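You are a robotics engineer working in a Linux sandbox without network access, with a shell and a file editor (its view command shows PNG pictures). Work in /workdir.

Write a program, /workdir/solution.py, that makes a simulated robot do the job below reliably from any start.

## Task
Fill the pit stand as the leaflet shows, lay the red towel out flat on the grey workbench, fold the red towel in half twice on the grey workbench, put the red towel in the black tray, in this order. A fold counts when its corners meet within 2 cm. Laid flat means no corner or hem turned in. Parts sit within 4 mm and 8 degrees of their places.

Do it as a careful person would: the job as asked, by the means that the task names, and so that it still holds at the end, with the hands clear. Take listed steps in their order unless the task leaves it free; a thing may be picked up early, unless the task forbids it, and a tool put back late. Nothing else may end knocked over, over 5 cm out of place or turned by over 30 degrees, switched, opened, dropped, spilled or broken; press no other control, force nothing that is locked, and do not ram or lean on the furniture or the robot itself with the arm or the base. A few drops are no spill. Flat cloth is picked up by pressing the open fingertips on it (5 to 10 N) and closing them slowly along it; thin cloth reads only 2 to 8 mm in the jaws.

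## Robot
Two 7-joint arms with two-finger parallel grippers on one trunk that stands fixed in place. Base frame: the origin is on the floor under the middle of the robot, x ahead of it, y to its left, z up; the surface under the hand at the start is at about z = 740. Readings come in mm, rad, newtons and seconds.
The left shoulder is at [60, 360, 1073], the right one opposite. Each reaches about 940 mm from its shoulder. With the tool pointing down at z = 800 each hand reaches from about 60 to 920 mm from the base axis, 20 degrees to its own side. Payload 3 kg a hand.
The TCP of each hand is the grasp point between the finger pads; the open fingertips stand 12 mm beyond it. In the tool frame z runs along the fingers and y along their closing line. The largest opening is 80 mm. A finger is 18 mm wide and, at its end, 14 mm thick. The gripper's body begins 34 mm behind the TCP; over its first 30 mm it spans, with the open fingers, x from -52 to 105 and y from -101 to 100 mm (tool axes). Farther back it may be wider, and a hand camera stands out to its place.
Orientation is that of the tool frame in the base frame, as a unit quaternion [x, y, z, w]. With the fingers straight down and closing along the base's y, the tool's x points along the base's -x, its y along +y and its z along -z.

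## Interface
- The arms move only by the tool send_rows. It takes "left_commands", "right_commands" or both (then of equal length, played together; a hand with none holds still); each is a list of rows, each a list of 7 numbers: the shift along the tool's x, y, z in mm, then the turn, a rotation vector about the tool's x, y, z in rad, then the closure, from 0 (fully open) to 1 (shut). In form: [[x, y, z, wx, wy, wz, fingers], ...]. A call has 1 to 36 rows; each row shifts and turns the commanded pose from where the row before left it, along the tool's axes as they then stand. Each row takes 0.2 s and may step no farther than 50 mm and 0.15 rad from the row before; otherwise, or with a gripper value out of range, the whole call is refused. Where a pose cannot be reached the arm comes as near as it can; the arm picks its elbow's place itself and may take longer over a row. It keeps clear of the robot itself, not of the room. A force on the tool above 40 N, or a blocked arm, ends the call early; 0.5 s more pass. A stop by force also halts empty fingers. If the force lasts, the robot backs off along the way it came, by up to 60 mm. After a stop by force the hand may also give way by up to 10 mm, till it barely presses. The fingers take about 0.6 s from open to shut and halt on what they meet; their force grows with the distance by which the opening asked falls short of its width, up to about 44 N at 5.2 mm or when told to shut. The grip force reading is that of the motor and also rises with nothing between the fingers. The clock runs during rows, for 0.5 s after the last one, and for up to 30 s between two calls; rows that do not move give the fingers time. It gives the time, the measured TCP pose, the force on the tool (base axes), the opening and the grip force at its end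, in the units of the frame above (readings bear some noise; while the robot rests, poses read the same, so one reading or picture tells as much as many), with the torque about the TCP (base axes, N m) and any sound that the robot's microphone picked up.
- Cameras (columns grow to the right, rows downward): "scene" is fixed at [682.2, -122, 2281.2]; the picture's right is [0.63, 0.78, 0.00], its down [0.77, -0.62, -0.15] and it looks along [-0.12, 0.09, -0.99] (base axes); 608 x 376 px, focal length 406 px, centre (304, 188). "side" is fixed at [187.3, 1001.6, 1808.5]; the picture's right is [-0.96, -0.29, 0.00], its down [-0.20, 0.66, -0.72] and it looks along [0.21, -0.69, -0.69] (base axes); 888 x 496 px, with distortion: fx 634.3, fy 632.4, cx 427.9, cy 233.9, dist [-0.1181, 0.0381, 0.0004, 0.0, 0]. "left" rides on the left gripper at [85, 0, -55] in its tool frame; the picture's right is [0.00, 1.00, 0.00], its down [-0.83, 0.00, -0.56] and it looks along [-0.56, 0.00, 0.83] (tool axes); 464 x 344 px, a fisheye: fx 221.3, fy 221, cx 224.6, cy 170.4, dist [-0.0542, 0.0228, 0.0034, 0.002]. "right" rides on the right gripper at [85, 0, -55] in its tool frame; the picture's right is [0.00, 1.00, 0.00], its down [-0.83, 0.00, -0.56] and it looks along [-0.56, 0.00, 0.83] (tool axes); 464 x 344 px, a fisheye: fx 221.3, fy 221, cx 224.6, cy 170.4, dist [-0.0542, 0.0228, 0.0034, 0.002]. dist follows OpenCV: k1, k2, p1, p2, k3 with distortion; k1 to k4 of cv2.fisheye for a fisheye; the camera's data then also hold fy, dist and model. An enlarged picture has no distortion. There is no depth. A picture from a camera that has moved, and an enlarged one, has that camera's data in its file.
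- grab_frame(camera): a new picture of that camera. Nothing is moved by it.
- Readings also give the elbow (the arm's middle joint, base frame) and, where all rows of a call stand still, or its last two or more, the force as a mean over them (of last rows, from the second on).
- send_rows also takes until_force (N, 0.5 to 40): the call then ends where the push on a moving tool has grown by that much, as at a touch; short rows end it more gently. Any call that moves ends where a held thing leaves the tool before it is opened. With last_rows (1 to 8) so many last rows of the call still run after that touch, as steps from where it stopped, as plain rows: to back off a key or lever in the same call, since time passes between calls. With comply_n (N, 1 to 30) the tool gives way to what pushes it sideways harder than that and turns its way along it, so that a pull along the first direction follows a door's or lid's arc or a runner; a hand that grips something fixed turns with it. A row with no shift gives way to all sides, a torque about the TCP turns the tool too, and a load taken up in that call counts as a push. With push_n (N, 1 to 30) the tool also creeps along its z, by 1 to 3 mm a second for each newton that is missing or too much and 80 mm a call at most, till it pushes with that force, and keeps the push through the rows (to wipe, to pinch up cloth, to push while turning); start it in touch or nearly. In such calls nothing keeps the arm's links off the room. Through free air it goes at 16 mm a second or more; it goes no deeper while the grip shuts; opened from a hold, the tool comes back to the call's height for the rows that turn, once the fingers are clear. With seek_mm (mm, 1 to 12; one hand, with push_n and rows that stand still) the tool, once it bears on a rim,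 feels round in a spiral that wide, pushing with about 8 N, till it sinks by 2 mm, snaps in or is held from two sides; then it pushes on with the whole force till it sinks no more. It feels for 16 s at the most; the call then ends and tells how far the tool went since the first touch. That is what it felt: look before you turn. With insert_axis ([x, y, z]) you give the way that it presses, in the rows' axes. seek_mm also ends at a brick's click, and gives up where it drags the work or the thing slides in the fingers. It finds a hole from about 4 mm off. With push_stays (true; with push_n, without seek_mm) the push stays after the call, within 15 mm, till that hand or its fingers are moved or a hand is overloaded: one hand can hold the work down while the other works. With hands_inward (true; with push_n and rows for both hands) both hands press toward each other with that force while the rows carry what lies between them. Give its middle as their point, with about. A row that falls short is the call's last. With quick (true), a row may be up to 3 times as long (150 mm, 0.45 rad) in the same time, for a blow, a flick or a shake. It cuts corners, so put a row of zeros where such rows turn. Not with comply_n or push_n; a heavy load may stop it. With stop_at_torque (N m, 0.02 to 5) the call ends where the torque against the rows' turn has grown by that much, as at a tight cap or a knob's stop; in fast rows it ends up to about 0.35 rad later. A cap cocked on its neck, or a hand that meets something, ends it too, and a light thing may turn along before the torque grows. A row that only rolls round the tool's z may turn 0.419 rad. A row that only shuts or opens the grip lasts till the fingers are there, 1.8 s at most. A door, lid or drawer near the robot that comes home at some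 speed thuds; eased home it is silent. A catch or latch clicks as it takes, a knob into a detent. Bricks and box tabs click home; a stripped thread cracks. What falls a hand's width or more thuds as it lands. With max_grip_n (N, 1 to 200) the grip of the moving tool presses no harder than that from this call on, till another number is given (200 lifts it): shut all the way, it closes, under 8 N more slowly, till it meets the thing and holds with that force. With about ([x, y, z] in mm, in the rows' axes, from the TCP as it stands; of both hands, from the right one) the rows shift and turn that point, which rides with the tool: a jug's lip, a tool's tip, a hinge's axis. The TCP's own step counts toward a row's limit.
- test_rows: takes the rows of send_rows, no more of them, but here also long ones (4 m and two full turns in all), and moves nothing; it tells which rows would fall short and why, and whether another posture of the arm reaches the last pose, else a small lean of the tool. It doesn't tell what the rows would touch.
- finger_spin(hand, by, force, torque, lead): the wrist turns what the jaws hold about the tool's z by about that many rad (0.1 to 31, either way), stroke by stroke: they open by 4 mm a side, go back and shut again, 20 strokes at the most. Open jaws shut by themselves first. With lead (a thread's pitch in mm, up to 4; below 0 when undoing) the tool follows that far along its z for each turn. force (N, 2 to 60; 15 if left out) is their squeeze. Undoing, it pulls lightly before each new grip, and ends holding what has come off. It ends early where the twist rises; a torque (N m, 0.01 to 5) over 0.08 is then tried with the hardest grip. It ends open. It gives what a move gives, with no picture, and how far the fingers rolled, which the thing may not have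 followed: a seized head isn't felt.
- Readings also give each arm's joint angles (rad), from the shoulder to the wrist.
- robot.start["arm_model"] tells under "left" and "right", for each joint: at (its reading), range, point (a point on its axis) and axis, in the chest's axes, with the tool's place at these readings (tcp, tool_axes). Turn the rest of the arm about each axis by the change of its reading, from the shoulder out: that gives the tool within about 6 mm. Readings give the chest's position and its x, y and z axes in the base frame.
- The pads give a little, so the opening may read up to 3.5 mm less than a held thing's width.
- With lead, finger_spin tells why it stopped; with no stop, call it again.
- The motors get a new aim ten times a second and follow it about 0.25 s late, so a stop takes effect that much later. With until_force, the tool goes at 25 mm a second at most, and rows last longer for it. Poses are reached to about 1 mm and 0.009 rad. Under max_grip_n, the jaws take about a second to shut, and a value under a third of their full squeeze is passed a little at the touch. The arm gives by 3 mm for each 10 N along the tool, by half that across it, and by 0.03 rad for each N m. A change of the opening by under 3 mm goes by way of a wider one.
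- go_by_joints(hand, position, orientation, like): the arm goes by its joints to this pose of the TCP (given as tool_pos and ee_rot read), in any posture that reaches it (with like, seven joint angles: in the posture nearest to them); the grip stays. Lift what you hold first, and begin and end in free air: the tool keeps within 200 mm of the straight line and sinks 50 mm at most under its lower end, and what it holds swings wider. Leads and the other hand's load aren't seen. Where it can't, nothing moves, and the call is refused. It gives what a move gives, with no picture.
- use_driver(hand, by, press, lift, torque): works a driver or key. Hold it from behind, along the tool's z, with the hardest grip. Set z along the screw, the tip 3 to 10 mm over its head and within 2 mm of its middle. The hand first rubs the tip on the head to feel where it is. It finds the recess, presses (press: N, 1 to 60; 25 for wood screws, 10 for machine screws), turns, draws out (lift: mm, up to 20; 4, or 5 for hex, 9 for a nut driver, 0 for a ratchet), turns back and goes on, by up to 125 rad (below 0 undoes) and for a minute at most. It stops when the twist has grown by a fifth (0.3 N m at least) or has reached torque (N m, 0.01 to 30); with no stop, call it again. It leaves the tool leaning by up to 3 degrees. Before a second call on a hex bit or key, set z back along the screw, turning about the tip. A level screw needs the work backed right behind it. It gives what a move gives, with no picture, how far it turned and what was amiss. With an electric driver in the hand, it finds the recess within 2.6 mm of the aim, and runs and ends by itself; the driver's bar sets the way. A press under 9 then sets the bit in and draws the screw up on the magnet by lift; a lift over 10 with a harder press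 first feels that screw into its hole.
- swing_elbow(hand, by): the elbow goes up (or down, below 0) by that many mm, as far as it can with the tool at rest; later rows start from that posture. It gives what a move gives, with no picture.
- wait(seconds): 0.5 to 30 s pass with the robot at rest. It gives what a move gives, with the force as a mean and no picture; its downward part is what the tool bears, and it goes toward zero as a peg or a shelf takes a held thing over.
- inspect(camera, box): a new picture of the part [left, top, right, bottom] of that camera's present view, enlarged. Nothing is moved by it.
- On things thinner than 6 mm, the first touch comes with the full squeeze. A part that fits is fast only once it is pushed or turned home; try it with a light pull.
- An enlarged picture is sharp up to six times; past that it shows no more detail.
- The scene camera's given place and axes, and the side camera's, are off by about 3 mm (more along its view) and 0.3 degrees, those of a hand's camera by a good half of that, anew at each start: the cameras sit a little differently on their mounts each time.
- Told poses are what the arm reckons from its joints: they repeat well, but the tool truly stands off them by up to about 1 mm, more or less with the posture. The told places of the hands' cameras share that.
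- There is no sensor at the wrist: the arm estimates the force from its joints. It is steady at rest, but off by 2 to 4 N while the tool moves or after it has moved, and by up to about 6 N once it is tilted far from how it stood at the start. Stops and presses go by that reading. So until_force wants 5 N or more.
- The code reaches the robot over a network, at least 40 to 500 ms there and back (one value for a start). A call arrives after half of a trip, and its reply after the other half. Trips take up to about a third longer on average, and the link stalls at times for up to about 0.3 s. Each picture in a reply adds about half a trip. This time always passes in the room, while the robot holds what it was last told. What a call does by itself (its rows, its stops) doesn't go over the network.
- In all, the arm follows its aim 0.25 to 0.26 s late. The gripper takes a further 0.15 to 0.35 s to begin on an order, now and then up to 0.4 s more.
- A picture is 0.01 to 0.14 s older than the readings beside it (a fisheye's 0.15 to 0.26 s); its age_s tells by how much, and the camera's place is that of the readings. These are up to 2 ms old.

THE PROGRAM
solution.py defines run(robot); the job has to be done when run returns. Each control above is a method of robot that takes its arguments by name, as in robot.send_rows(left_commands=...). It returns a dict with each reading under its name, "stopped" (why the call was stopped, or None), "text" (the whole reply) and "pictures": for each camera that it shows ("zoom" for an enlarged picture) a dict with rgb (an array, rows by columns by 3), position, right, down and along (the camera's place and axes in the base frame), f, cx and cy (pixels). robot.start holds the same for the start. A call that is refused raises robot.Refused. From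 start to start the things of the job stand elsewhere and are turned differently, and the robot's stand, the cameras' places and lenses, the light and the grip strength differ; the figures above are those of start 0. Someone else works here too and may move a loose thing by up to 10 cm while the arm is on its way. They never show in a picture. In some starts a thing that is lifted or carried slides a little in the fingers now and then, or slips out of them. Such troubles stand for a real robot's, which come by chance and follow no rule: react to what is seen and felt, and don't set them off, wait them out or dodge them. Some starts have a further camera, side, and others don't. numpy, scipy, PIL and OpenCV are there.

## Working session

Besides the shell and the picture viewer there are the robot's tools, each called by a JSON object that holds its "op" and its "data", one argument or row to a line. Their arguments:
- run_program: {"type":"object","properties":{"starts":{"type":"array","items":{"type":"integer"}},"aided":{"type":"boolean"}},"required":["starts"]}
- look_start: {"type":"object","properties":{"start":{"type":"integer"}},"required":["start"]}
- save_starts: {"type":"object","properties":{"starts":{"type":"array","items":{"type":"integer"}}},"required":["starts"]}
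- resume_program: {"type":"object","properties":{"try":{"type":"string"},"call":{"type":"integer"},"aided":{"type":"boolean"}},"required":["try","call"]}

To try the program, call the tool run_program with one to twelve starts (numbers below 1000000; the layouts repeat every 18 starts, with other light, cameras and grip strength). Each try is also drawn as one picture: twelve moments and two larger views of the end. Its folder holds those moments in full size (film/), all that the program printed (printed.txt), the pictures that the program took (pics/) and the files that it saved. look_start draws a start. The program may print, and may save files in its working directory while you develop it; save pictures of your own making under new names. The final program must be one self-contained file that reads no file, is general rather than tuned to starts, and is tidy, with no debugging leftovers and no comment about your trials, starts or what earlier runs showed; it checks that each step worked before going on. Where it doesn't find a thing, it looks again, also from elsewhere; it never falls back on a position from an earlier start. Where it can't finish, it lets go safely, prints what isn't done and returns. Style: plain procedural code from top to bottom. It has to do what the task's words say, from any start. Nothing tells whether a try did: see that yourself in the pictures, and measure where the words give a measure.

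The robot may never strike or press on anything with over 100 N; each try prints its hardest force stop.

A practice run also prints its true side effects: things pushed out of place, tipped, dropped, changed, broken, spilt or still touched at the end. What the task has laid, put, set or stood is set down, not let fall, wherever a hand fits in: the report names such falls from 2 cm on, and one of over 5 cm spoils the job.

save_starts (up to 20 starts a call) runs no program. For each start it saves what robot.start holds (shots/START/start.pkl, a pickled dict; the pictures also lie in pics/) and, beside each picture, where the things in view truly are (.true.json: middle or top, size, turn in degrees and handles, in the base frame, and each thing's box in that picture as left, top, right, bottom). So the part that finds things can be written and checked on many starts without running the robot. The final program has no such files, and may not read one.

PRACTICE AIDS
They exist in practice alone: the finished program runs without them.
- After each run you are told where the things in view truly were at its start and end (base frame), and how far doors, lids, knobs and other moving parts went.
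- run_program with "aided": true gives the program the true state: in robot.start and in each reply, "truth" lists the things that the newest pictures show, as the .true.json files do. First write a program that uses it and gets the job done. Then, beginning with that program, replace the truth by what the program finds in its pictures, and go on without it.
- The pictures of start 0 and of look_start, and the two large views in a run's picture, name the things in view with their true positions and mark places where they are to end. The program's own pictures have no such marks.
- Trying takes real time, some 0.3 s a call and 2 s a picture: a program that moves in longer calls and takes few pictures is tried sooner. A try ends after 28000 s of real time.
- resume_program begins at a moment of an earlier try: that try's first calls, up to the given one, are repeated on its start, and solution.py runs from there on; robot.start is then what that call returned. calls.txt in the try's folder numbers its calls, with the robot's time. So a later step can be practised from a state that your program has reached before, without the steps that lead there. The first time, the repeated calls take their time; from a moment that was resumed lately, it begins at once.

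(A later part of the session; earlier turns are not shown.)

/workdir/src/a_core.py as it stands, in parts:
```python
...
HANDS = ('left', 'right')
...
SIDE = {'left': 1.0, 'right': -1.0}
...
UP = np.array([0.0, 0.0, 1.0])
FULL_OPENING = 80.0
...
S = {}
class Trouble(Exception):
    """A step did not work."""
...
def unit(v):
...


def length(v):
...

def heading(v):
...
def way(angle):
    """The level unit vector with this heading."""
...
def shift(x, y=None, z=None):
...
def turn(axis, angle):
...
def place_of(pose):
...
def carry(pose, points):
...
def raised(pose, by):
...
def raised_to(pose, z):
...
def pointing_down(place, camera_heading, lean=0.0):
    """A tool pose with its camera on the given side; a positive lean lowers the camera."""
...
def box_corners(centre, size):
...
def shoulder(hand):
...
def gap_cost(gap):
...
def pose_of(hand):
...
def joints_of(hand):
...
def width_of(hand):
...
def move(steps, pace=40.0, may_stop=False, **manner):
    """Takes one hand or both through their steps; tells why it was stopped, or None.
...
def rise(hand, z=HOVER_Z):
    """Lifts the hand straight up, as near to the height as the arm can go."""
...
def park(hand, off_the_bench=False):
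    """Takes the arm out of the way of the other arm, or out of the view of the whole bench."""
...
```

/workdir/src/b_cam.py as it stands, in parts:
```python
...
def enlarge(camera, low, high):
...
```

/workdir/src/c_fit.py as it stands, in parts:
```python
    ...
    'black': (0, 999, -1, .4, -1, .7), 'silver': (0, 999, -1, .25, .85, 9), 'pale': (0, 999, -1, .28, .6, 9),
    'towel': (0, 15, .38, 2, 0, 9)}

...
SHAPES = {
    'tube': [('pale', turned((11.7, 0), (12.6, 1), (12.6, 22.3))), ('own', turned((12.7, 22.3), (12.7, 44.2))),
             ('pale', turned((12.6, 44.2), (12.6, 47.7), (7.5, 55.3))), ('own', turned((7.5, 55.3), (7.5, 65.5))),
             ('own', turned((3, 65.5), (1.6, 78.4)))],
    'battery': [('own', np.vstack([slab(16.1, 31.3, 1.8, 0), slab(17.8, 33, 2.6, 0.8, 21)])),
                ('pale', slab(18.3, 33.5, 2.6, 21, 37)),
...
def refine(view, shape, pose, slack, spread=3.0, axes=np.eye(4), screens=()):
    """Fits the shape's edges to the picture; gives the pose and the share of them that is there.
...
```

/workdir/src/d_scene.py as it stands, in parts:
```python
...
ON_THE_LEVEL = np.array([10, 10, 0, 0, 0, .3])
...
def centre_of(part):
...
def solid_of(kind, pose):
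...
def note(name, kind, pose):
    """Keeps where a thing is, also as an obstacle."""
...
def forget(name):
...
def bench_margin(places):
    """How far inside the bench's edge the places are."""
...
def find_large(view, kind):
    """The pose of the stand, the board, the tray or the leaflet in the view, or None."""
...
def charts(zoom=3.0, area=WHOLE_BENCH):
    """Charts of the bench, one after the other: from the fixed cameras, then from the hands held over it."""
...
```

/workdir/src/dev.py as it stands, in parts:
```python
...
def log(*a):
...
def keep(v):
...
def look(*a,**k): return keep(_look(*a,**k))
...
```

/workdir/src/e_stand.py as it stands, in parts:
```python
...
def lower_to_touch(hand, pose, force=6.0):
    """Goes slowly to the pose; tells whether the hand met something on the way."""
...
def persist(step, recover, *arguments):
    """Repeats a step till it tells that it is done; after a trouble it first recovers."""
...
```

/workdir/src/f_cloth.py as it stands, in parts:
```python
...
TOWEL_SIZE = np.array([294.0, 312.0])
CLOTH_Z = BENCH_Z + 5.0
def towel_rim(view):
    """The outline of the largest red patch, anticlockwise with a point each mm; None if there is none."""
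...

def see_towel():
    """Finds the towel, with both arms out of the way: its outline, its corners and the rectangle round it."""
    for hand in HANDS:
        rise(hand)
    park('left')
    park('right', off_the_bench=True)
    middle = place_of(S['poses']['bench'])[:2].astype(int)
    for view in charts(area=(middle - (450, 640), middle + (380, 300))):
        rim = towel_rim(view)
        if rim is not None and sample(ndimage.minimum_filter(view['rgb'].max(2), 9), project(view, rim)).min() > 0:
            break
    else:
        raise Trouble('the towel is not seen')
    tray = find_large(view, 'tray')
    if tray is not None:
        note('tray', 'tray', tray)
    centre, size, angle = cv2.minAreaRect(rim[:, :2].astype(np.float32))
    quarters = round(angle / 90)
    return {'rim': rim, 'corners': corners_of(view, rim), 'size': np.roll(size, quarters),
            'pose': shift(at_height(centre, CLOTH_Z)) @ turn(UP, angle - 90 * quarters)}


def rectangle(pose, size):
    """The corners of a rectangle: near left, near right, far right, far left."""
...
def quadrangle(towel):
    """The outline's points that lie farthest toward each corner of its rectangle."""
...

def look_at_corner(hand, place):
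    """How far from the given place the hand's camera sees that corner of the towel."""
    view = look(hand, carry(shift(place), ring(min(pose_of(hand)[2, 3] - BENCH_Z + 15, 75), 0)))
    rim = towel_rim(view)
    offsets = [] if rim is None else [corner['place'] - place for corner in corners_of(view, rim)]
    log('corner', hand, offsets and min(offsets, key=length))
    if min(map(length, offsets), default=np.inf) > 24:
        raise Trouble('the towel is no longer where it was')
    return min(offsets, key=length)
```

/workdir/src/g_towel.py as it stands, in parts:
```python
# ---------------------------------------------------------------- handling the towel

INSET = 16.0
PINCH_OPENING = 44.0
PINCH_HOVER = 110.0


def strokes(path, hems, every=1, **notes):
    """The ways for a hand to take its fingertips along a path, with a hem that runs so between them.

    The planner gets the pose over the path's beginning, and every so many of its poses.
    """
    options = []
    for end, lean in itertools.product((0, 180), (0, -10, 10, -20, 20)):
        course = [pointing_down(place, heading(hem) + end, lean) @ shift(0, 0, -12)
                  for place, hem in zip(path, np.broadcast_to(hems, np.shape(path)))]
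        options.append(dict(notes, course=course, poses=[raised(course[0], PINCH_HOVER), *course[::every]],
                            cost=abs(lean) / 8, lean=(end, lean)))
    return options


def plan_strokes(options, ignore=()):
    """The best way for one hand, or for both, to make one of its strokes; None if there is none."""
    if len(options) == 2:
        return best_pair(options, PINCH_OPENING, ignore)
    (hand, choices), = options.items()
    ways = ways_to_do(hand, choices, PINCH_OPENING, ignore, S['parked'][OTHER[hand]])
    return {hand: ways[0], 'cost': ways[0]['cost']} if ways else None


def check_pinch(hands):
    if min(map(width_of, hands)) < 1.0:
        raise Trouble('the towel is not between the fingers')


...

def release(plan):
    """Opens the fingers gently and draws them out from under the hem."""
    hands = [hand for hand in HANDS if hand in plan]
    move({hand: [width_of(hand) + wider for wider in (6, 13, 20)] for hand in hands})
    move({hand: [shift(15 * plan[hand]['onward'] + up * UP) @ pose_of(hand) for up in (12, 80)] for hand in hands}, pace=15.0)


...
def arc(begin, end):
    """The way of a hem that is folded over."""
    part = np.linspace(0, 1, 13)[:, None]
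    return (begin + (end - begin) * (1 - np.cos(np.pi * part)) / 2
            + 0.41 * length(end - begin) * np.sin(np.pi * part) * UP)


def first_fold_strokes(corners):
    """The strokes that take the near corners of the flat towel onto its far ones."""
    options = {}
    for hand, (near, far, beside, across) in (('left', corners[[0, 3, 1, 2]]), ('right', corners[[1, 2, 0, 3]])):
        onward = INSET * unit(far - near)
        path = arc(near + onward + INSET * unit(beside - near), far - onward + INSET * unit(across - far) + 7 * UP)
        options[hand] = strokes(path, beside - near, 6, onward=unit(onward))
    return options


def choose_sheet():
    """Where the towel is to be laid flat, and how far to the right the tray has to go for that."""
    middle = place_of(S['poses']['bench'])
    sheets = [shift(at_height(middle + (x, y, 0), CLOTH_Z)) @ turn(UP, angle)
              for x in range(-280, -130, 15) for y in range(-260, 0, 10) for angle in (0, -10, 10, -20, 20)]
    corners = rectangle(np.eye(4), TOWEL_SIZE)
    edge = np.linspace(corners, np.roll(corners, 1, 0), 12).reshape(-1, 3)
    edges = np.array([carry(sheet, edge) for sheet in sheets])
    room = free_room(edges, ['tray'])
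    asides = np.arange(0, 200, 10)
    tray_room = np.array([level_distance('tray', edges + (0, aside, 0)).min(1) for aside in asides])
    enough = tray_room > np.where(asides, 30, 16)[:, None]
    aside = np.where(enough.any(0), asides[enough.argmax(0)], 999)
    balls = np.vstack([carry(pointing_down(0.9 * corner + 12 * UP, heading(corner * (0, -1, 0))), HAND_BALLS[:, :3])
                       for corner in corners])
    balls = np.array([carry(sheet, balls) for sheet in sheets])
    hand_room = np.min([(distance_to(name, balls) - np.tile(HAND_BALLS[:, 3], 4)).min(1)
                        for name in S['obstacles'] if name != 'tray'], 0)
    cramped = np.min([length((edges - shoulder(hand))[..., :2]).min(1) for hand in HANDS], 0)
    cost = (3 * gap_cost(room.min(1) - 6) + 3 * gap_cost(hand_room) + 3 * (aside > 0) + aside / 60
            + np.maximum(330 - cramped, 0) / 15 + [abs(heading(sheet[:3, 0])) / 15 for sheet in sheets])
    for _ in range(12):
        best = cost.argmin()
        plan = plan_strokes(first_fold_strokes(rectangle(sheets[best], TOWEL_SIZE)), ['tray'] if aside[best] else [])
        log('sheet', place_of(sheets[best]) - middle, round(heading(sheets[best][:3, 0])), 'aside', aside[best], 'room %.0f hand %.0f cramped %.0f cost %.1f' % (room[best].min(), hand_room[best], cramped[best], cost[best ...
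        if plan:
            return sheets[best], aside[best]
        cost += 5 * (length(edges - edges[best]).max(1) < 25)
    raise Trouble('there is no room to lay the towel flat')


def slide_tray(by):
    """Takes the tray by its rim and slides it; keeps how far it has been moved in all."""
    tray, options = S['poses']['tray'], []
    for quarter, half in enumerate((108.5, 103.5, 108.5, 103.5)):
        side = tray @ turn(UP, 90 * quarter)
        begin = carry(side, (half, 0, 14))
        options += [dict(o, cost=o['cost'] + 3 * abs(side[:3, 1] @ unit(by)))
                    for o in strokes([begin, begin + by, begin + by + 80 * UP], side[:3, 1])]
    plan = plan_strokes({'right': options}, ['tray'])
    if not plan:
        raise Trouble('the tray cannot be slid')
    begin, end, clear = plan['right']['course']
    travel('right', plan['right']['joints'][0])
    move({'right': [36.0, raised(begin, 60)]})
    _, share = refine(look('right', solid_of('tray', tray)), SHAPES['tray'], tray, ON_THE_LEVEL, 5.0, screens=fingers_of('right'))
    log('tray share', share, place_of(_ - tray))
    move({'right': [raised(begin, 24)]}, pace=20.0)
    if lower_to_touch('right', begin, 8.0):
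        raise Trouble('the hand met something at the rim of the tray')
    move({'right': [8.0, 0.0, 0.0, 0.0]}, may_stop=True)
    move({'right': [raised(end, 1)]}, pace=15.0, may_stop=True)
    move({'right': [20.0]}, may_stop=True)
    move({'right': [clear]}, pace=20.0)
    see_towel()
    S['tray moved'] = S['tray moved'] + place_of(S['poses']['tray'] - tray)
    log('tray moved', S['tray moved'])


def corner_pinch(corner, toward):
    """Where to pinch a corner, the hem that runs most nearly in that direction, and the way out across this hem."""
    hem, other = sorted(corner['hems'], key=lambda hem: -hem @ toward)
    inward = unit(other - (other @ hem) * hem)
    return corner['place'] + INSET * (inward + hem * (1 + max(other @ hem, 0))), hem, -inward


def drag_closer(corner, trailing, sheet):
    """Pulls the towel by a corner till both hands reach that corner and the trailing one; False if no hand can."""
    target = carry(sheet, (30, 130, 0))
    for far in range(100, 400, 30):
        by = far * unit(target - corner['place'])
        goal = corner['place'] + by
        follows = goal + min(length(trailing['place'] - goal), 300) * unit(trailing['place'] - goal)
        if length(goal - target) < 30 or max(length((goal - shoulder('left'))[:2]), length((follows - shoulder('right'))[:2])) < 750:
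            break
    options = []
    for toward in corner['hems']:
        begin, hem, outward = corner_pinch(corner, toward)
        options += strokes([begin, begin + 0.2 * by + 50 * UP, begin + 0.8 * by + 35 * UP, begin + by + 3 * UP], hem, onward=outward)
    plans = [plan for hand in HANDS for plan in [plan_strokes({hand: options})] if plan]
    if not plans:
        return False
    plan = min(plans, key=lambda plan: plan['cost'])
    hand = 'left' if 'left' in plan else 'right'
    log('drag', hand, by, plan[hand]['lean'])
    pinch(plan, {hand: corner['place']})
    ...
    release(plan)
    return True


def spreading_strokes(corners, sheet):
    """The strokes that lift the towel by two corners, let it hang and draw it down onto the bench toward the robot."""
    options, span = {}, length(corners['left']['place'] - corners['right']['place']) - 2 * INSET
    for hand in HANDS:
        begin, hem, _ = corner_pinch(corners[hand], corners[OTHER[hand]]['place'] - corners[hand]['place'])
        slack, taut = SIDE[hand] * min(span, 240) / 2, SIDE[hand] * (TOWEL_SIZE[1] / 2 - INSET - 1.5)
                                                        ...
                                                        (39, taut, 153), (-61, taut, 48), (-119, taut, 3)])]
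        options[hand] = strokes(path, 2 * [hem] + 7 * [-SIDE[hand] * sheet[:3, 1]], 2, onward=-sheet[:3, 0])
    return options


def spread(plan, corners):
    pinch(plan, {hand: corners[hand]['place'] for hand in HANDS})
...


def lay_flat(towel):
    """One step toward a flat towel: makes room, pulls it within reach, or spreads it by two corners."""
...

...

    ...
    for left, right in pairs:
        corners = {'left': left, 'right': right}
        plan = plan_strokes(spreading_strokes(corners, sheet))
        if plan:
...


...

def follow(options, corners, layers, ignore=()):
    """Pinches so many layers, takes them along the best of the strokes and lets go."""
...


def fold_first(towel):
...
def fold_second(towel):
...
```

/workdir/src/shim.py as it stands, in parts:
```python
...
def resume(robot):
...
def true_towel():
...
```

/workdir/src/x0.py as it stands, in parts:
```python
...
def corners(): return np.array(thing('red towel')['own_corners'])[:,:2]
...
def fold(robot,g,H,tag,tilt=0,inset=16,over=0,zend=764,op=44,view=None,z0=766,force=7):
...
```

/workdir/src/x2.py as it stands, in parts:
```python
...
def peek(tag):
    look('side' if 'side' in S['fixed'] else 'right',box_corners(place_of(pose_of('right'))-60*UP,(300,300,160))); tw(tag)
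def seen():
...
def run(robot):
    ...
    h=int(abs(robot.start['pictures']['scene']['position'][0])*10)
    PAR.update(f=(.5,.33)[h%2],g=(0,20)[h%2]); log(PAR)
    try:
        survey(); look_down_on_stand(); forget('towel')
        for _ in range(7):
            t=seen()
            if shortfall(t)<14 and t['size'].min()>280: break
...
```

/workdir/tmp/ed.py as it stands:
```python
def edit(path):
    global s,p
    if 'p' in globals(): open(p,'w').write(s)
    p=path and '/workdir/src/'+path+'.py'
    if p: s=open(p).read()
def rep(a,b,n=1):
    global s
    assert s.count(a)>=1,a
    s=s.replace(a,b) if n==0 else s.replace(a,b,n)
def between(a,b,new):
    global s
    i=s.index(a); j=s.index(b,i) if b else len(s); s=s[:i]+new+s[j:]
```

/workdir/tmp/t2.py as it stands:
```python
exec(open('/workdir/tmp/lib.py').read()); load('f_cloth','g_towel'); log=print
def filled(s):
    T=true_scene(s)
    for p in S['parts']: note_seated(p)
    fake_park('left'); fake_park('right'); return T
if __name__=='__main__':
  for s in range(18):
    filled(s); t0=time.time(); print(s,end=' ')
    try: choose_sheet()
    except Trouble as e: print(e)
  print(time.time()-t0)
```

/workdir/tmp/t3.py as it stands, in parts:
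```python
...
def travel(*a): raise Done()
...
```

View /workdir/tmp/a.png

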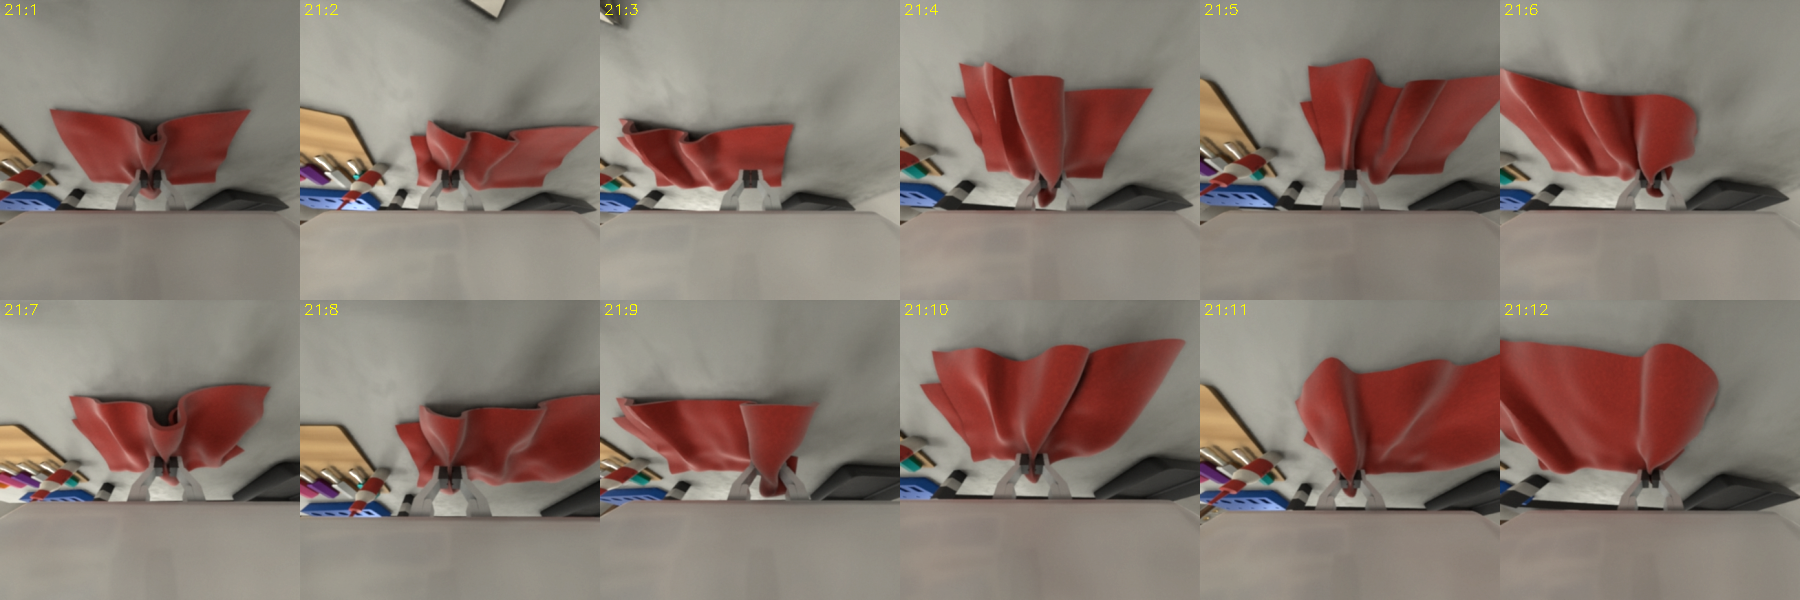

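```bash
cd /workdir
cat > tmp/e1.py <<'EOF'
exec(open('/workdir/tmp/ed.py').read())
edit('g_towel')
between('INSET = ','def plan_strokes(','''INSET = 16.0
GATHERED = 33.0
LAYER = 4.0
PINCH_OPENING = 44.0
PINCH_HOVER = 110.0


def strokes(path, outward, layers, every=1, **notes):
    """The ways for a hand to pinch so many layers at a hem and take its fingertips along a path.

    One finger comes down beside the hem, on its outward side; the hand slants so that this finger reaches the bench.
    The planner gets the pose over the path's beginning, and every so many of its poses.
    """
    options, outward = [], np.broadcast_to(outward, np.shape(path))
    slant = shift(path[0]) @ turn(np.cross(UP, outward[0]), 4.5 * layers) @ shift(-path[0])
    for side, lean in itertools.product((-90, 90), (0, -8, 8, -16, 16, -24, 22)):
        course = [pointing_down(place, heading(out) + side, lean) @ shift(0, 0, -12) for place, out in zip(path, outward)]
        course[0] = slant @ course[0]
        options.append(dict(notes, course=course, poses=[raised(course[0], PINCH_HOVER), *course[::every]],
                            cost=abs(lean) / 8, lean=(side, lean)))
    return options


''')
between('def first_fold_strokes(','def choose_sheet(','''def folding_strokes(corners, layers):
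    """The strokes with which the left hand takes the first corner onto the last, and the right the second onto the third."""
    options = {}
    for hand, (corner, goal, beside, across) in (('left', corners[[0, 3, 1, 2]]), ('right', corners[[1, 2, 0, 3]])):
        onward = unit(goal - corner)
        path = arc(corner + INSET * (onward + unit(beside - corner)),
                   goal - GATHERED * onward + INSET * unit(across - goal) + 2 * LAYER * layers * UP)
        options[hand] = strokes(path, -onward, layers, 6, onward=onward, corner=corner, goal=goal)
    return options


''')
rep("first_fold_strokes(rectangle(sheets[best], TOWEL_SIZE))","folding_strokes(rectangle(sheets[best], TOWEL_SIZE), 1)")
edit(None)
EOF
python3 tmp/e1.py
cat > tmp/t4.py <<'EOF'
__name__='x'; exec(open('/workdir/tmp/t2.py').read()); log=lambda *a:None
def c(corners,layers):
    p=plan_strokes(folding_strokes(corners,layers),['tray']); return '%2.0f'%p['cost'] if p else '--'
for s in map(int,sys.argv[1:]):
    filled(s); sheet0,aside=choose_sheet(); o='%2d'%s; t0=time.time()
    for dx,dy,a in ((0,0,0),(-20,-30,20),(-30,-30,-20)):
        sheet=shift(dx,dy,0)@sheet0@turn(UP,a); q=rectangle(sheet,TOWEL_SIZE); o+=' || '+c(q,1)
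        for h in (73,-73):
            r=rectangle(sheet@shift(h,0,0),(147,312)); o+=' |'
            for order in ([1,2,3,0],[2,1,0,3]): o+=' '+c(r[order],2)
    print(o,'%.0fs'%(time.time()-t0),flush=True)
EOF
export OMP_NUM_THREADS=1; python3 tmp/t4.py 0 1 2 3 5 > tmp/o1 & python3 tmp/t4.py 7 8 12 13 15 17; wait; cat tmp/o1
```

```text
 7 ||  6 | 11 -- | 11 -- ||  4 | 12 -- | 11 -- ||  7 | 10 -- | 10 20 8s
 8 ||  4 | -- -- | 11 12 ||  4 | -- -- | 12 11 ||  4 | -- -- | 10 -- 11s
12 ||  5 | -- -- | 10 -- ||  4 | -- -- | 11 -- ||  5 | 10 -- | 12 -- 9s
13 ||  8 | 11 -- | 11 -- ||  6 | 11 -- | 11 -- ||  9 | 11 -- | 10 -- 9s
15 ||  5 | -- -- | -- -- ||  4 | -- -- | -- -- || 17 | -- -- | 13 -- 5s
17 ||  5 | -- -- | 11 -- ||  4 | -- -- | -- -- || 10 | 12 -- | 11 -- 6s
 0 ||  7 | 12 -- | 13 15 ||  4 | 14 -- | 11 -- ||  7 | 10 -- | 12 19 9s
 1 ||  4 | -- -- | 11 -- ||  4 | -- -- | -- -- ||  6 | 10 -- | 10 -- 7s
 2 ||  4 | -- -- | 10 -- ||  4 | -- -- | 11 -- ||  4 | 10 -- | 11 -- 10s
 3 ||  5 | -- -- | -- -- ||  5 | -- 13 | 11 13 ||  6 | 11 -- | 13 -- 11s
 5 ||  7 | 12 -- | 11 12 ||  5 | 12 -- | 11 14 ||  7 | 12 -- | 14 -- 11s
```

```bash
cd /workdir && grep corner runs/019_start23/log.txt | head -4; grep -E "pairs|spread" runs/019_start23/log.txt | head -2 | cut -c1-150; tmp/tl 019_start27 XXX | tail -12 | cut -c1-130
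```

```text
 100.5 #69 corner left [-2.8  0.4  0. ]
 100.5 #70 corner right [-1.9 -2.6  0. ]
 102.5 #72 corner left [ 30.5 -48.4   0. ]
    spread(plan, corners)
  75.6 #60 pairs [(array([ 739.4, -135.1]), array([ 792.9, -376. ]), np.float64(0.8), np.float64(1.4)), (array([ 739.4, -135.1]), array([ 578.1, -315.
  75.6 #60 spread (180, 20) (180, 0) 7.857716382901698
 195.4 #197 tray moved [0. 0. 0.]
 195.4 #209 TOWEL seen 0.37 top 796.0 [[666,-287,743],[573,-346,743],[814,-394,744],[749,-175,744]] [110. 139. 183. 228. 245. 246.
 195.4 #209 size [236.5 226.1] short 73 quad [[590,-321],[587,-363],[815,-392],[750,-177]]
 210.8 #212 tray share 0.18 [3.7 4.2 0. ]
 225.3 #232 tray moved [0. 0. 0.]
 225.3 #244 TOWEL seen 0.37 top 796.0 [[666,-287,743],[573,-346,743],[814,-394,744],[749,-175,744]] [110. 139. 183. 228. 245. 246.
 225.3 #244 size [236.5 226.1] short 73 quad [[575,-343],[587,-363],[815,-392],[750,-177]]
 240.2 #247 tray share 0.19 [ 6.8 -6.3 0. ]
 254.9 #267 tray moved [0. 0. 0.]
 fold_first(t); fold_second(seen()); put_in_tray(seen()); seen()
 follow(first_fold_strokes(corners),{'left': corners[0],'right': corners[1]},1)
 File "solution.py",line 1911,in follow
```

```bash
cd /workdir && cat > tmp/e1.py <<'EOF'
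exec(open('/workdir/tmp/ed.py').read())
edit('c_fit'); rep("'towel': (0, 15, .38, 2, 0, 9)","'towel': (0, 15, .28, 2, 0, 9)")
edit('f_cloth')
between("    tray = find_large(view, 'tray')","    centre, size, angle","")
rep("return {'rim': rim,","return {'view': view, 'rim': rim,")
edit('g_towel')
between('def check_pinch(','# ------','''def hands_of(plan):
    return [hand for hand in HANDS if hand in plan]


def pinch(plan):
    """Pinches the towel where the planned strokes begin, going by the corner that each hand sees there."""
    hands = hands_of(plan)
    for hand in reversed(hands):
        travel(hand, plan[hand]['joints'][0])
    move({hand: [FULL_OPENING] for hand in hands})
    tools = {}
    for hand in hands:
        offset = look_at_corner(hand, plan[hand]['corner'])
        plan[hand] = dict(plan[hand], course=shift(offset) @ plan[hand]['course'], corner=plan[hand]['corner'] + offset)
        tools[hand] = raised(plan[hand]['course'][0], 8 + LAYER * plan[hand]['layers'] / 2)
    move({hand: [raised(tool, 20), tool] for hand, tool in tools.items()}, pace=20.0)
    for hand in hands:
        look_at_corner(hand, plan[hand]['corner'])
    for force in (7.0, 9.0, 10.0):
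        move({hand: 6 * [PINCH_OPENING] + PAR['close'] + 4 * [0.0] for hand in tools}, push_n=force)
        log('pinched', [(h, pose_of(h)[2, 3], width_of(h)) for h in tools])
        tools = {hand: tool for hand, tool in tools.items() if width_of(hand) < 1.0}
        if not tools:
            return
        move({hand: [tool, PINCH_OPENING] for hand, tool in tools.items()})
    raise Trouble('the fingers do not catch the towel')


def follow(plan, first, last=None, pace=25.0):
    """Takes the pinched towel along a stretch of the planned strokes."""
    move({hand: plan[hand]['course'][first:last] for hand in hands_of(plan)}, pace=pace)
    if min(map(width_of, hands_of(plan))) < 1.0:
        raise Trouble('the towel has slipped from the fingers')


def release(plan):
    """Opens the fingers gently and draws them out from under the hem."""
    hands = hands_of(plan)
    move({hand: [width_of(hand) + wider for wider in (6, 13, 20)] for hand in hands})
    move({hand: [shift(15 * plan[hand]['onward'] + up * UP) @ pose_of(hand) for up in (12, 80)] for hand in hands}, pace=15.0)


''')
rep("dict(notes, course=course,","dict(notes, layers=layers, course=course,")
rep("0.41 * length(end - begin)","0.38 * length(end - begin)")
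rep("corner=corner, goal=goal)","corner=corner, to_goal=goal - corner)")
rep('''def choose_sheet(''','''def best_fold(corners, orders, layers, ignore=()):
    """The best plan for folding a piece with these corners, taken in one of the orders; None if there is none."""
    plans = [plan_strokes(folding_strokes(corners[list(order)], layers), ignore) for order in orders]
    return min(filter(None, plans), key=lambda plan: plan['cost'], default=None)


def choose_sheet(''')
rep("PINCH_HOVER = 110.0\n","""PINCH_HOVER = 110.0
# Orders of a rectangle's corners for the folds: away from the robot, and from side to side.
FOLD_AWAY = [(0, 1, 2, 3)]
FOLD_SIDEWAYS = [(1, 2, 3, 0), (0, 3, 2, 1), (2, 1, 0, 3)]
""")
rep("range(-280, -130, 15) for y in range(-260, 0, 10) for angle in (0, -10, 10, -20, 20)]","range(-310, -130, 15) for y in range(-260, 0, 10) for angle in range(-30, 21, 10)]")
rep("asides = np.arange(0, 200, 10)","asides = np.arange(0, bench_margin(place_of(S['poses']['tray']) * (0, 1, 0) + middle * (1, 0, 0)) - 125, 10)")
rep("""    cost = (3 * gap_cost(room""","""    stretched = sum(np.maximum(length([carry(sheet, spot)[:2] - shoulder(hand)[:2] for sheet in sheets]) - reach, 0)
                    for hand, spot, reach in (('left', (0, -156, 0), 780), ('right', (147, 156, 0), 720)))
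    cost = (stretched / 8 + 3 * gap_cost(room""")
between("        plan = plan_strokes(folding_strokes(rectangle(sheets[best]","        cost += 5","""        sheet, ignore = sheets[best], ['tray'] if aside[best] else []
        log('sheet', place_of(sheets[best]) - middle, round(heading(sheets[best][:3, 0])), 'aside', aside[best], 'room %.0f hand %.0f cramped %.0f str %.0f cost %.1f' % (room[best].min(), hand_room[best], cramped[best], stretched[best], cost[best]))
        if (best_fold(rectangle(sheet, TOWEL_SIZE), FOLD_AWAY, 1, ignore)
                and best_fold(rectangle(sheet @ shift(73, 0, 0), TOWEL_SIZE / (2, 1)), FOLD_SIDEWAYS[:1], 2, ignore)):
            return sheet, aside[best]
""")
between('def slide_tray(','def corner_pinch(','''def find_tray(views, screens=()):
    """Finds the tray anew in the first of the views that shows it; tells how far it is from where it was thought to be."""
    before = S['poses']['tray']
    for view in views:
        pose, share = refine(view, SHAPES['tray'], before, ON_THE_LEVEL, 5.0, screens=screens)
        log('tray share', view['camera'], share, place_of(pose - before))
        if share < 0.6:
            pose = find_large(view, 'tray') if 'along' not in view else None
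        if pose is not None:
            note('tray', 'tray', pose)
            return place_of(pose - before)
    raise Trouble('the tray is not seen')


def look_at_tray(hand):
    return find_tray(itertools.chain([look(hand, solid_of('tray', S['poses']['tray']))], clear_charts()))


def slide_tray(by):
    """Takes the tray by its rim and slides it; keeps how far it has been slid in all."""
    tray, options = S['poses']['tray'], []
    for quarter, half in enumerate((108.5, 103.5, 108.5, 103.5)):
        side = tray @ turn(UP, 90 * quarter)
        begin = carry(side, (half + 5, 0, 18))
        options += [dict(o, cost=o['cost'] + 3 * abs(side[:3, 1] @ unit(by)), outward=side[:3, 0])
                    for o in strokes([begin, begin + by, begin + by + 80 * UP], side[:3, 0], 0)]
    plan = plan_strokes({'right': options}, ['tray'])
    if not plan:
        raise Trouble('the tray cannot be slid')
    travel('right', plan['right']['joints'][0])
    move({'right': [26.0]})
    offset = look_at_tray('right')
    if length(offset) > 12 or length(joints_of('right') - plan['right']['joints'][0]) > 0.3:
        return
    begin, end, clear = shift(offset) @ plan['right']['course']
    move({'right': [raised(begin, 20)]}, pace=20.0)
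    if lower_to_touch('right', begin, 8.0):
        raise Trouble('the hand met something at the rim of the tray')
    inward = shift(-5 * plan['right']['outward'])
    for steps in ([8.0, 0.0, 0.0, 0.0], [inward @ end], [18.0], [inward @ clear]):
        move({'right': steps}, pace=15.0, may_stop=True)
    note('tray', 'tray', shift(by) @ S['poses']['tray'])
    S['tray slid'] = S['tray slid'] + by
    S['tray slid'] = S['tray slid'] + look_at_tray('right')
    log('tray slid', S['tray slid'])


''')
between('def corner_pinch(','def drag_closer(','''def corner_pinch(corner, toward):
    """Where to pinch a corner, and the way out across the hem that runs most nearly in that direction."""
    hem, other = sorted(corner['hems'], key=lambda hem: -hem @ toward)
    inward = unit(other - (other @ hem) * hem)
    return corner['place'] + INSET * (inward + hem * (1 + max(other @ hem, 0))), -inward


''')
rep("begin, hem, outward = corner_pinch","begin, outward = corner_pinch")
rep("begin + by + 3 * UP], hem, onward=outward)","begin + by + 3 * UP],\n                           outward, 1, onward=outward, corner=corner['place'])")
between("    hand = 'left' if 'left' in plan","    release(plan)\n    return True","""    log('drag', hands_of(plan), by)
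    pinch(plan)
    follow(plan, 1)
""")
rep("begin, hem, _ = corner_pinch","begin, outward = corner_pinch")
rep("strokes(path, 2 * [hem] + 7 * [-SIDE[hand] * sheet[:3, 1]], 2, onward=-sheet[:3, 0])",
    "strokes(path, 2 * [outward] + 7 * [np.sign(outward @ ahead) * sheet[:3, 0]], 1, 2,\n                                onward=-sheet[:3, 0], corner=corners[hand]['place'])")
rep("""    options, span = {}, length(corners['left']['place'] - corners['right']['place']) - 2 * INSET
""","""    across = corners['left']['place'] - corners['right']['place']
    options, span, ahead = {}, length(across) - 2 * INSET, np.cross(across, UP)
""")
between('def spread(','def lay_flat(','''def spread(plan):
    pinch(plan)
    follow(plan, 1, 3, pace=30.0)
    if move({hand: [plan[hand]['course'][3]] for hand in HANDS}, pace=5.0, may_stop=True, until_force=7.0):
        for hand in HANDS:
            plan[hand]['course'] = shift(place_of(pose_of(hand) - plan[hand]['course'][3])) @ plan[hand]['course']
    follow(plan, 4)
    release(plan)


''')
rep("spread(plan, corners)","spread(plan)")
rep("""        corners = {'left': left, 'right': right}
        plan = plan_strokes(spreading_strokes(corners, sheet))""","""        plan = plan_strokes(spreading_strokes({'left': left, 'right': right}, sheet))""")
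rep("target = carry(sheet, (30, 130, 0))","target = carry(sheet, (-40, 110, 0))")
rep("shoulder('right'))[:2])) < 750","shoulder('right'))[:2])) < 730")
between('def follow(options',None,'''def fold(corners, orders, layers):
    """Folds the towel in half; on the way the hands look where the corners have to go."""
    plan = best_fold(corners, orders, layers)
    if not plan:
        raise Trouble('the hands cannot fold the towel where it lies')
    log('follow', [(h, plan[h]['lean'], plan[h]['onward']) for h in HANDS], plan['cost'])
    pinch(plan)
    peek('pinched')
    follow(plan, 1, 8)
    for hand in HANDS:
        offset = look_at_corner(hand, plan[hand]['corner'] + plan[hand]['to_goal'], 30)
        plan[hand]['course'] = shift(offset) @ plan[hand]['course']
    peek('mid')
    follow(plan, 8)
    peek('end')
    release(plan)


def put_in_tray(towel):
    half, options = towel['size'][0] / 2, []
    edge = towel['pose'] @ turn(UP, PAR['edge'])
    lift = carry(edge, [(half - INSET, 0, 0), (half - 30, 0, 55), (0, 0, 110), (-half, 0, 150), (-half, 0, 205)])
    for quarter in range(4):
        tray = raised_to(S['poses']['tray'], CLOTH_Z + 4) @ turn(UP, 90 * quarter)
        lay = carry(tray, [(half, 0, 205), (half, 0, 145), (half - 12, 0, 115), (20, 0, 75), (-15, 0, 45), (GATHERED - half, 0, 12)])
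        options += strokes([*lift, *lay], 5 * [edge[:3, 0]] + 6 * [tray[:3, 0] * np.sign(tray[:3, 0] @ edge[:3, 0])], 4, 2,
                           onward=-tray[:3, 0], corner=quadrangle(towel)[(3 + PAR['edge'] // 90) % 4])
    plan = plan_strokes({'right': options}, ['tray'])
    pinch(plan)
    peek('pinched')
    follow(plan, 1, 6)
    peek('mid')
    follow(plan, 6)
    peek('end')
    release(plan)


''')
edit('f_cloth')
between('def see_towel(','        rim = towel_rim(view)','''def clear_charts():
    """Charts of the towel's and the tray's part of the bench, with both arms out of the way."""
    for hand in HANDS:
        rise(hand)
    park('left')
    park('right', off_the_bench=True)
    middle = place_of(S['poses']['bench'])[:2].astype(int)
    yield from charts(area=(middle - (450, 640), middle + (380, 300)))


def see_towel():
    """Finds the towel: its outline, its corners and the rectangle round it."""
    for view in clear_charts():
''')
rep("def look_at_corner(hand, place):","def look_at_corner(hand, place, within=24):")
rep("default=np.inf) > 24","default=np.inf) > within")
edit('x2')
rep("'tray moved'","'tray slid'")
rep("PAR.update(f=(.5,.33)[h%2],g=(0,20)[h%2])","PAR.update(close=([],[36,28,20,12,6])[h%2],edge=180)")
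rep("fold_first(t); fold_second(seen());","fold(quadrangle(t),FOLD_AWAY,1); fold(quadrangle(seen()),FOLD_SIDEWAYS,2);")
rep("look('side' if 'side' in S['fixed'] else 'right',box_corners(place_of(pose_of('right'))-60*UP,(300,300,160))); tw(tag)","keep(enlarge('right',(90,50),(360,290))); tw(tag)")
rep("forget('towel')","""forget('towel')
        for p in S['parts'][:5]:
            if centre_of(p)[1]<S['poses']['bench'][1,3]+215: persist(seat_part,free_hands,p)""")
edit(None)
EOF
python3 tmp/e1.py; OMP_NUM_THREADS=1 python3 tmp/t2.py | cut -c1-120 | sed -E 's/ +/ /g' | head -40
```

```text
0 sheet [-205. -110. 5.] 0 aside 70.0 room 58 hand 50 cramped 319 str 3 cost 9.3
1 sheet [-235. -60. 5.] 0 aside 0.0 room 28 hand 67 cramped 339 str 31 cost 9.4
2 sheet [-235. -140. 5.] 0 aside 70.0 room 28 hand 76 cramped 344 str 28 cost 13.2
3 sheet [-205. -80. 5.] 0 aside 0.0 room 54 hand 49 cramped 323 str 43 cost 9.9
sheet [-190. -150. 5.] 10 aside 110.0 room 48 hand 58 cramped 326 str 0 cost 9.9
4 sheet [-220. -80. 5.] 0 aside 0.0 room 43 hand 45 cramped 314 str 5 cost 5.9
sheet [-190. -80. 5.] 0 aside 0.0 room 54 hand 37 cramped 342 str 30 cost 8.0
sheet [-235. -60. 5.] 0 aside 0.0 room 28 hand 28 cramped 309 str 5 cost 8.4
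5 sheet [-190. -100. 5.] 10 aside 110.0 room 48 hand 58 cramped 326 str 0 cost 9.9
6 sheet [-190. -100. 5.] 10 aside 110.0 room 48 hand 61 cramped 326 str 0 cost 9.9
7 sheet [-205. -110. 5.] 0 aside 180.0 room 58 hand 50 cramped 319 str 3 cost 11.2
8 sheet [-235. -170. 5.] 0 aside 190.0 room 28 hand 76 cramped 351 str 40 cost 16.6
9 sheet [-190. -100. 5.] 10 aside 120.0 room 48 hand 61 cramped 326 str 0 cost 10.1
10 sheet [-190. -150. 5.] 10 aside 100.0 room 48 hand 61 cramped 326 str 0 cost 9.7
11 sheet [-235. -60. 5.] 0 aside 0.0 room 28 hand 58 cramped 309 str 5 cost 7.6
sheet [-205. -60. 5.] 0 aside 0.0 room 34 hand 50 cramped 336 str 29 cost 8.5
sheet [-205. -110. 5.] 0 aside 70.0 room 58 hand 50 cramped 319 str 2 cost 9.3
12 sheet [-235. -140. 5.] 0 aside 160.0 room 28 hand 76 cramped 344 str 28 cost 14.7
13 sheet [-190. -70. 5.] 0 aside 0.0 room 44 hand 28 cramped 300 str 0 cost 7.0
14 sheet [-190. -150. 5.] 10 aside 100.0 room 48 hand 44 cramped 326 str 0 cost 9.7
15 sheet [-175. -100. 5.] 20 aside 170.0 room 33 hand 30 cramped 330 str 46 cost 18.5
sheet [-160. -110. 5.] 10 aside 160.0 room 35 hand 21 cramped 329 str 54 cost 19.4
sheet [-175. -130. 5.] 10 aside 180.0 room 53 hand 32 cramped 311 str 62 cost 20.2
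sheet [-160. -120. 5.] 20 aside 190.0 room 51 hand 46 cramped 338 str 71 cost 20.5
sheet [-190. -110. 5.] 10 aside 170.0 room 29 hand 17 cramped 300 str 37 cost 20.7
sheet [-145. -100. 5.] 20 aside 170.0 room 30 hand 34 cramped 359 str 64 cost 20.8
sheet [-190. -120. 5.] 20 aside 190.0 room 29 hand 47 cramped 310 str 54 cost 21.1
sheet [-190. -130. 5.] 0 aside 160.0 room 35 hand 19 cramped 273 str 42 cost 21.3
sheet [-205. -130. 5.] 10 aside 190.0 room 33 hand 29 cramped 281 str 46 cost 21.4
sheet [-205. -90. 5.] 20 aside 160.0 room 14 hand 27 cramped 306 str 21 cost 21.9
sheet [-205. -150. 5.] 0 aside 180.0 room 55 hand 29 cramped 258 str 51 cost 22.0
sheet [-220. -130. 5.] 0 aside 160.0 room 35 hand 15 cramped 244 str 27 cost 22.4
there is no room to lay the towel flat
16 sheet [-220. -60. 5.] 0 aside 0.0 room 34 hand 42 cramped 322 str 17 cost 7.5
sheet [-205. -110. 5.] 0 aside 70.0 room 58 hand 70 cramped 319 str 3 cost 9.3
17 sheet [-175. -70. 5.] 0 aside 70.0 room 44 hand 14 cramped 297 str 0 cost 13.5
1.69020414352417
```

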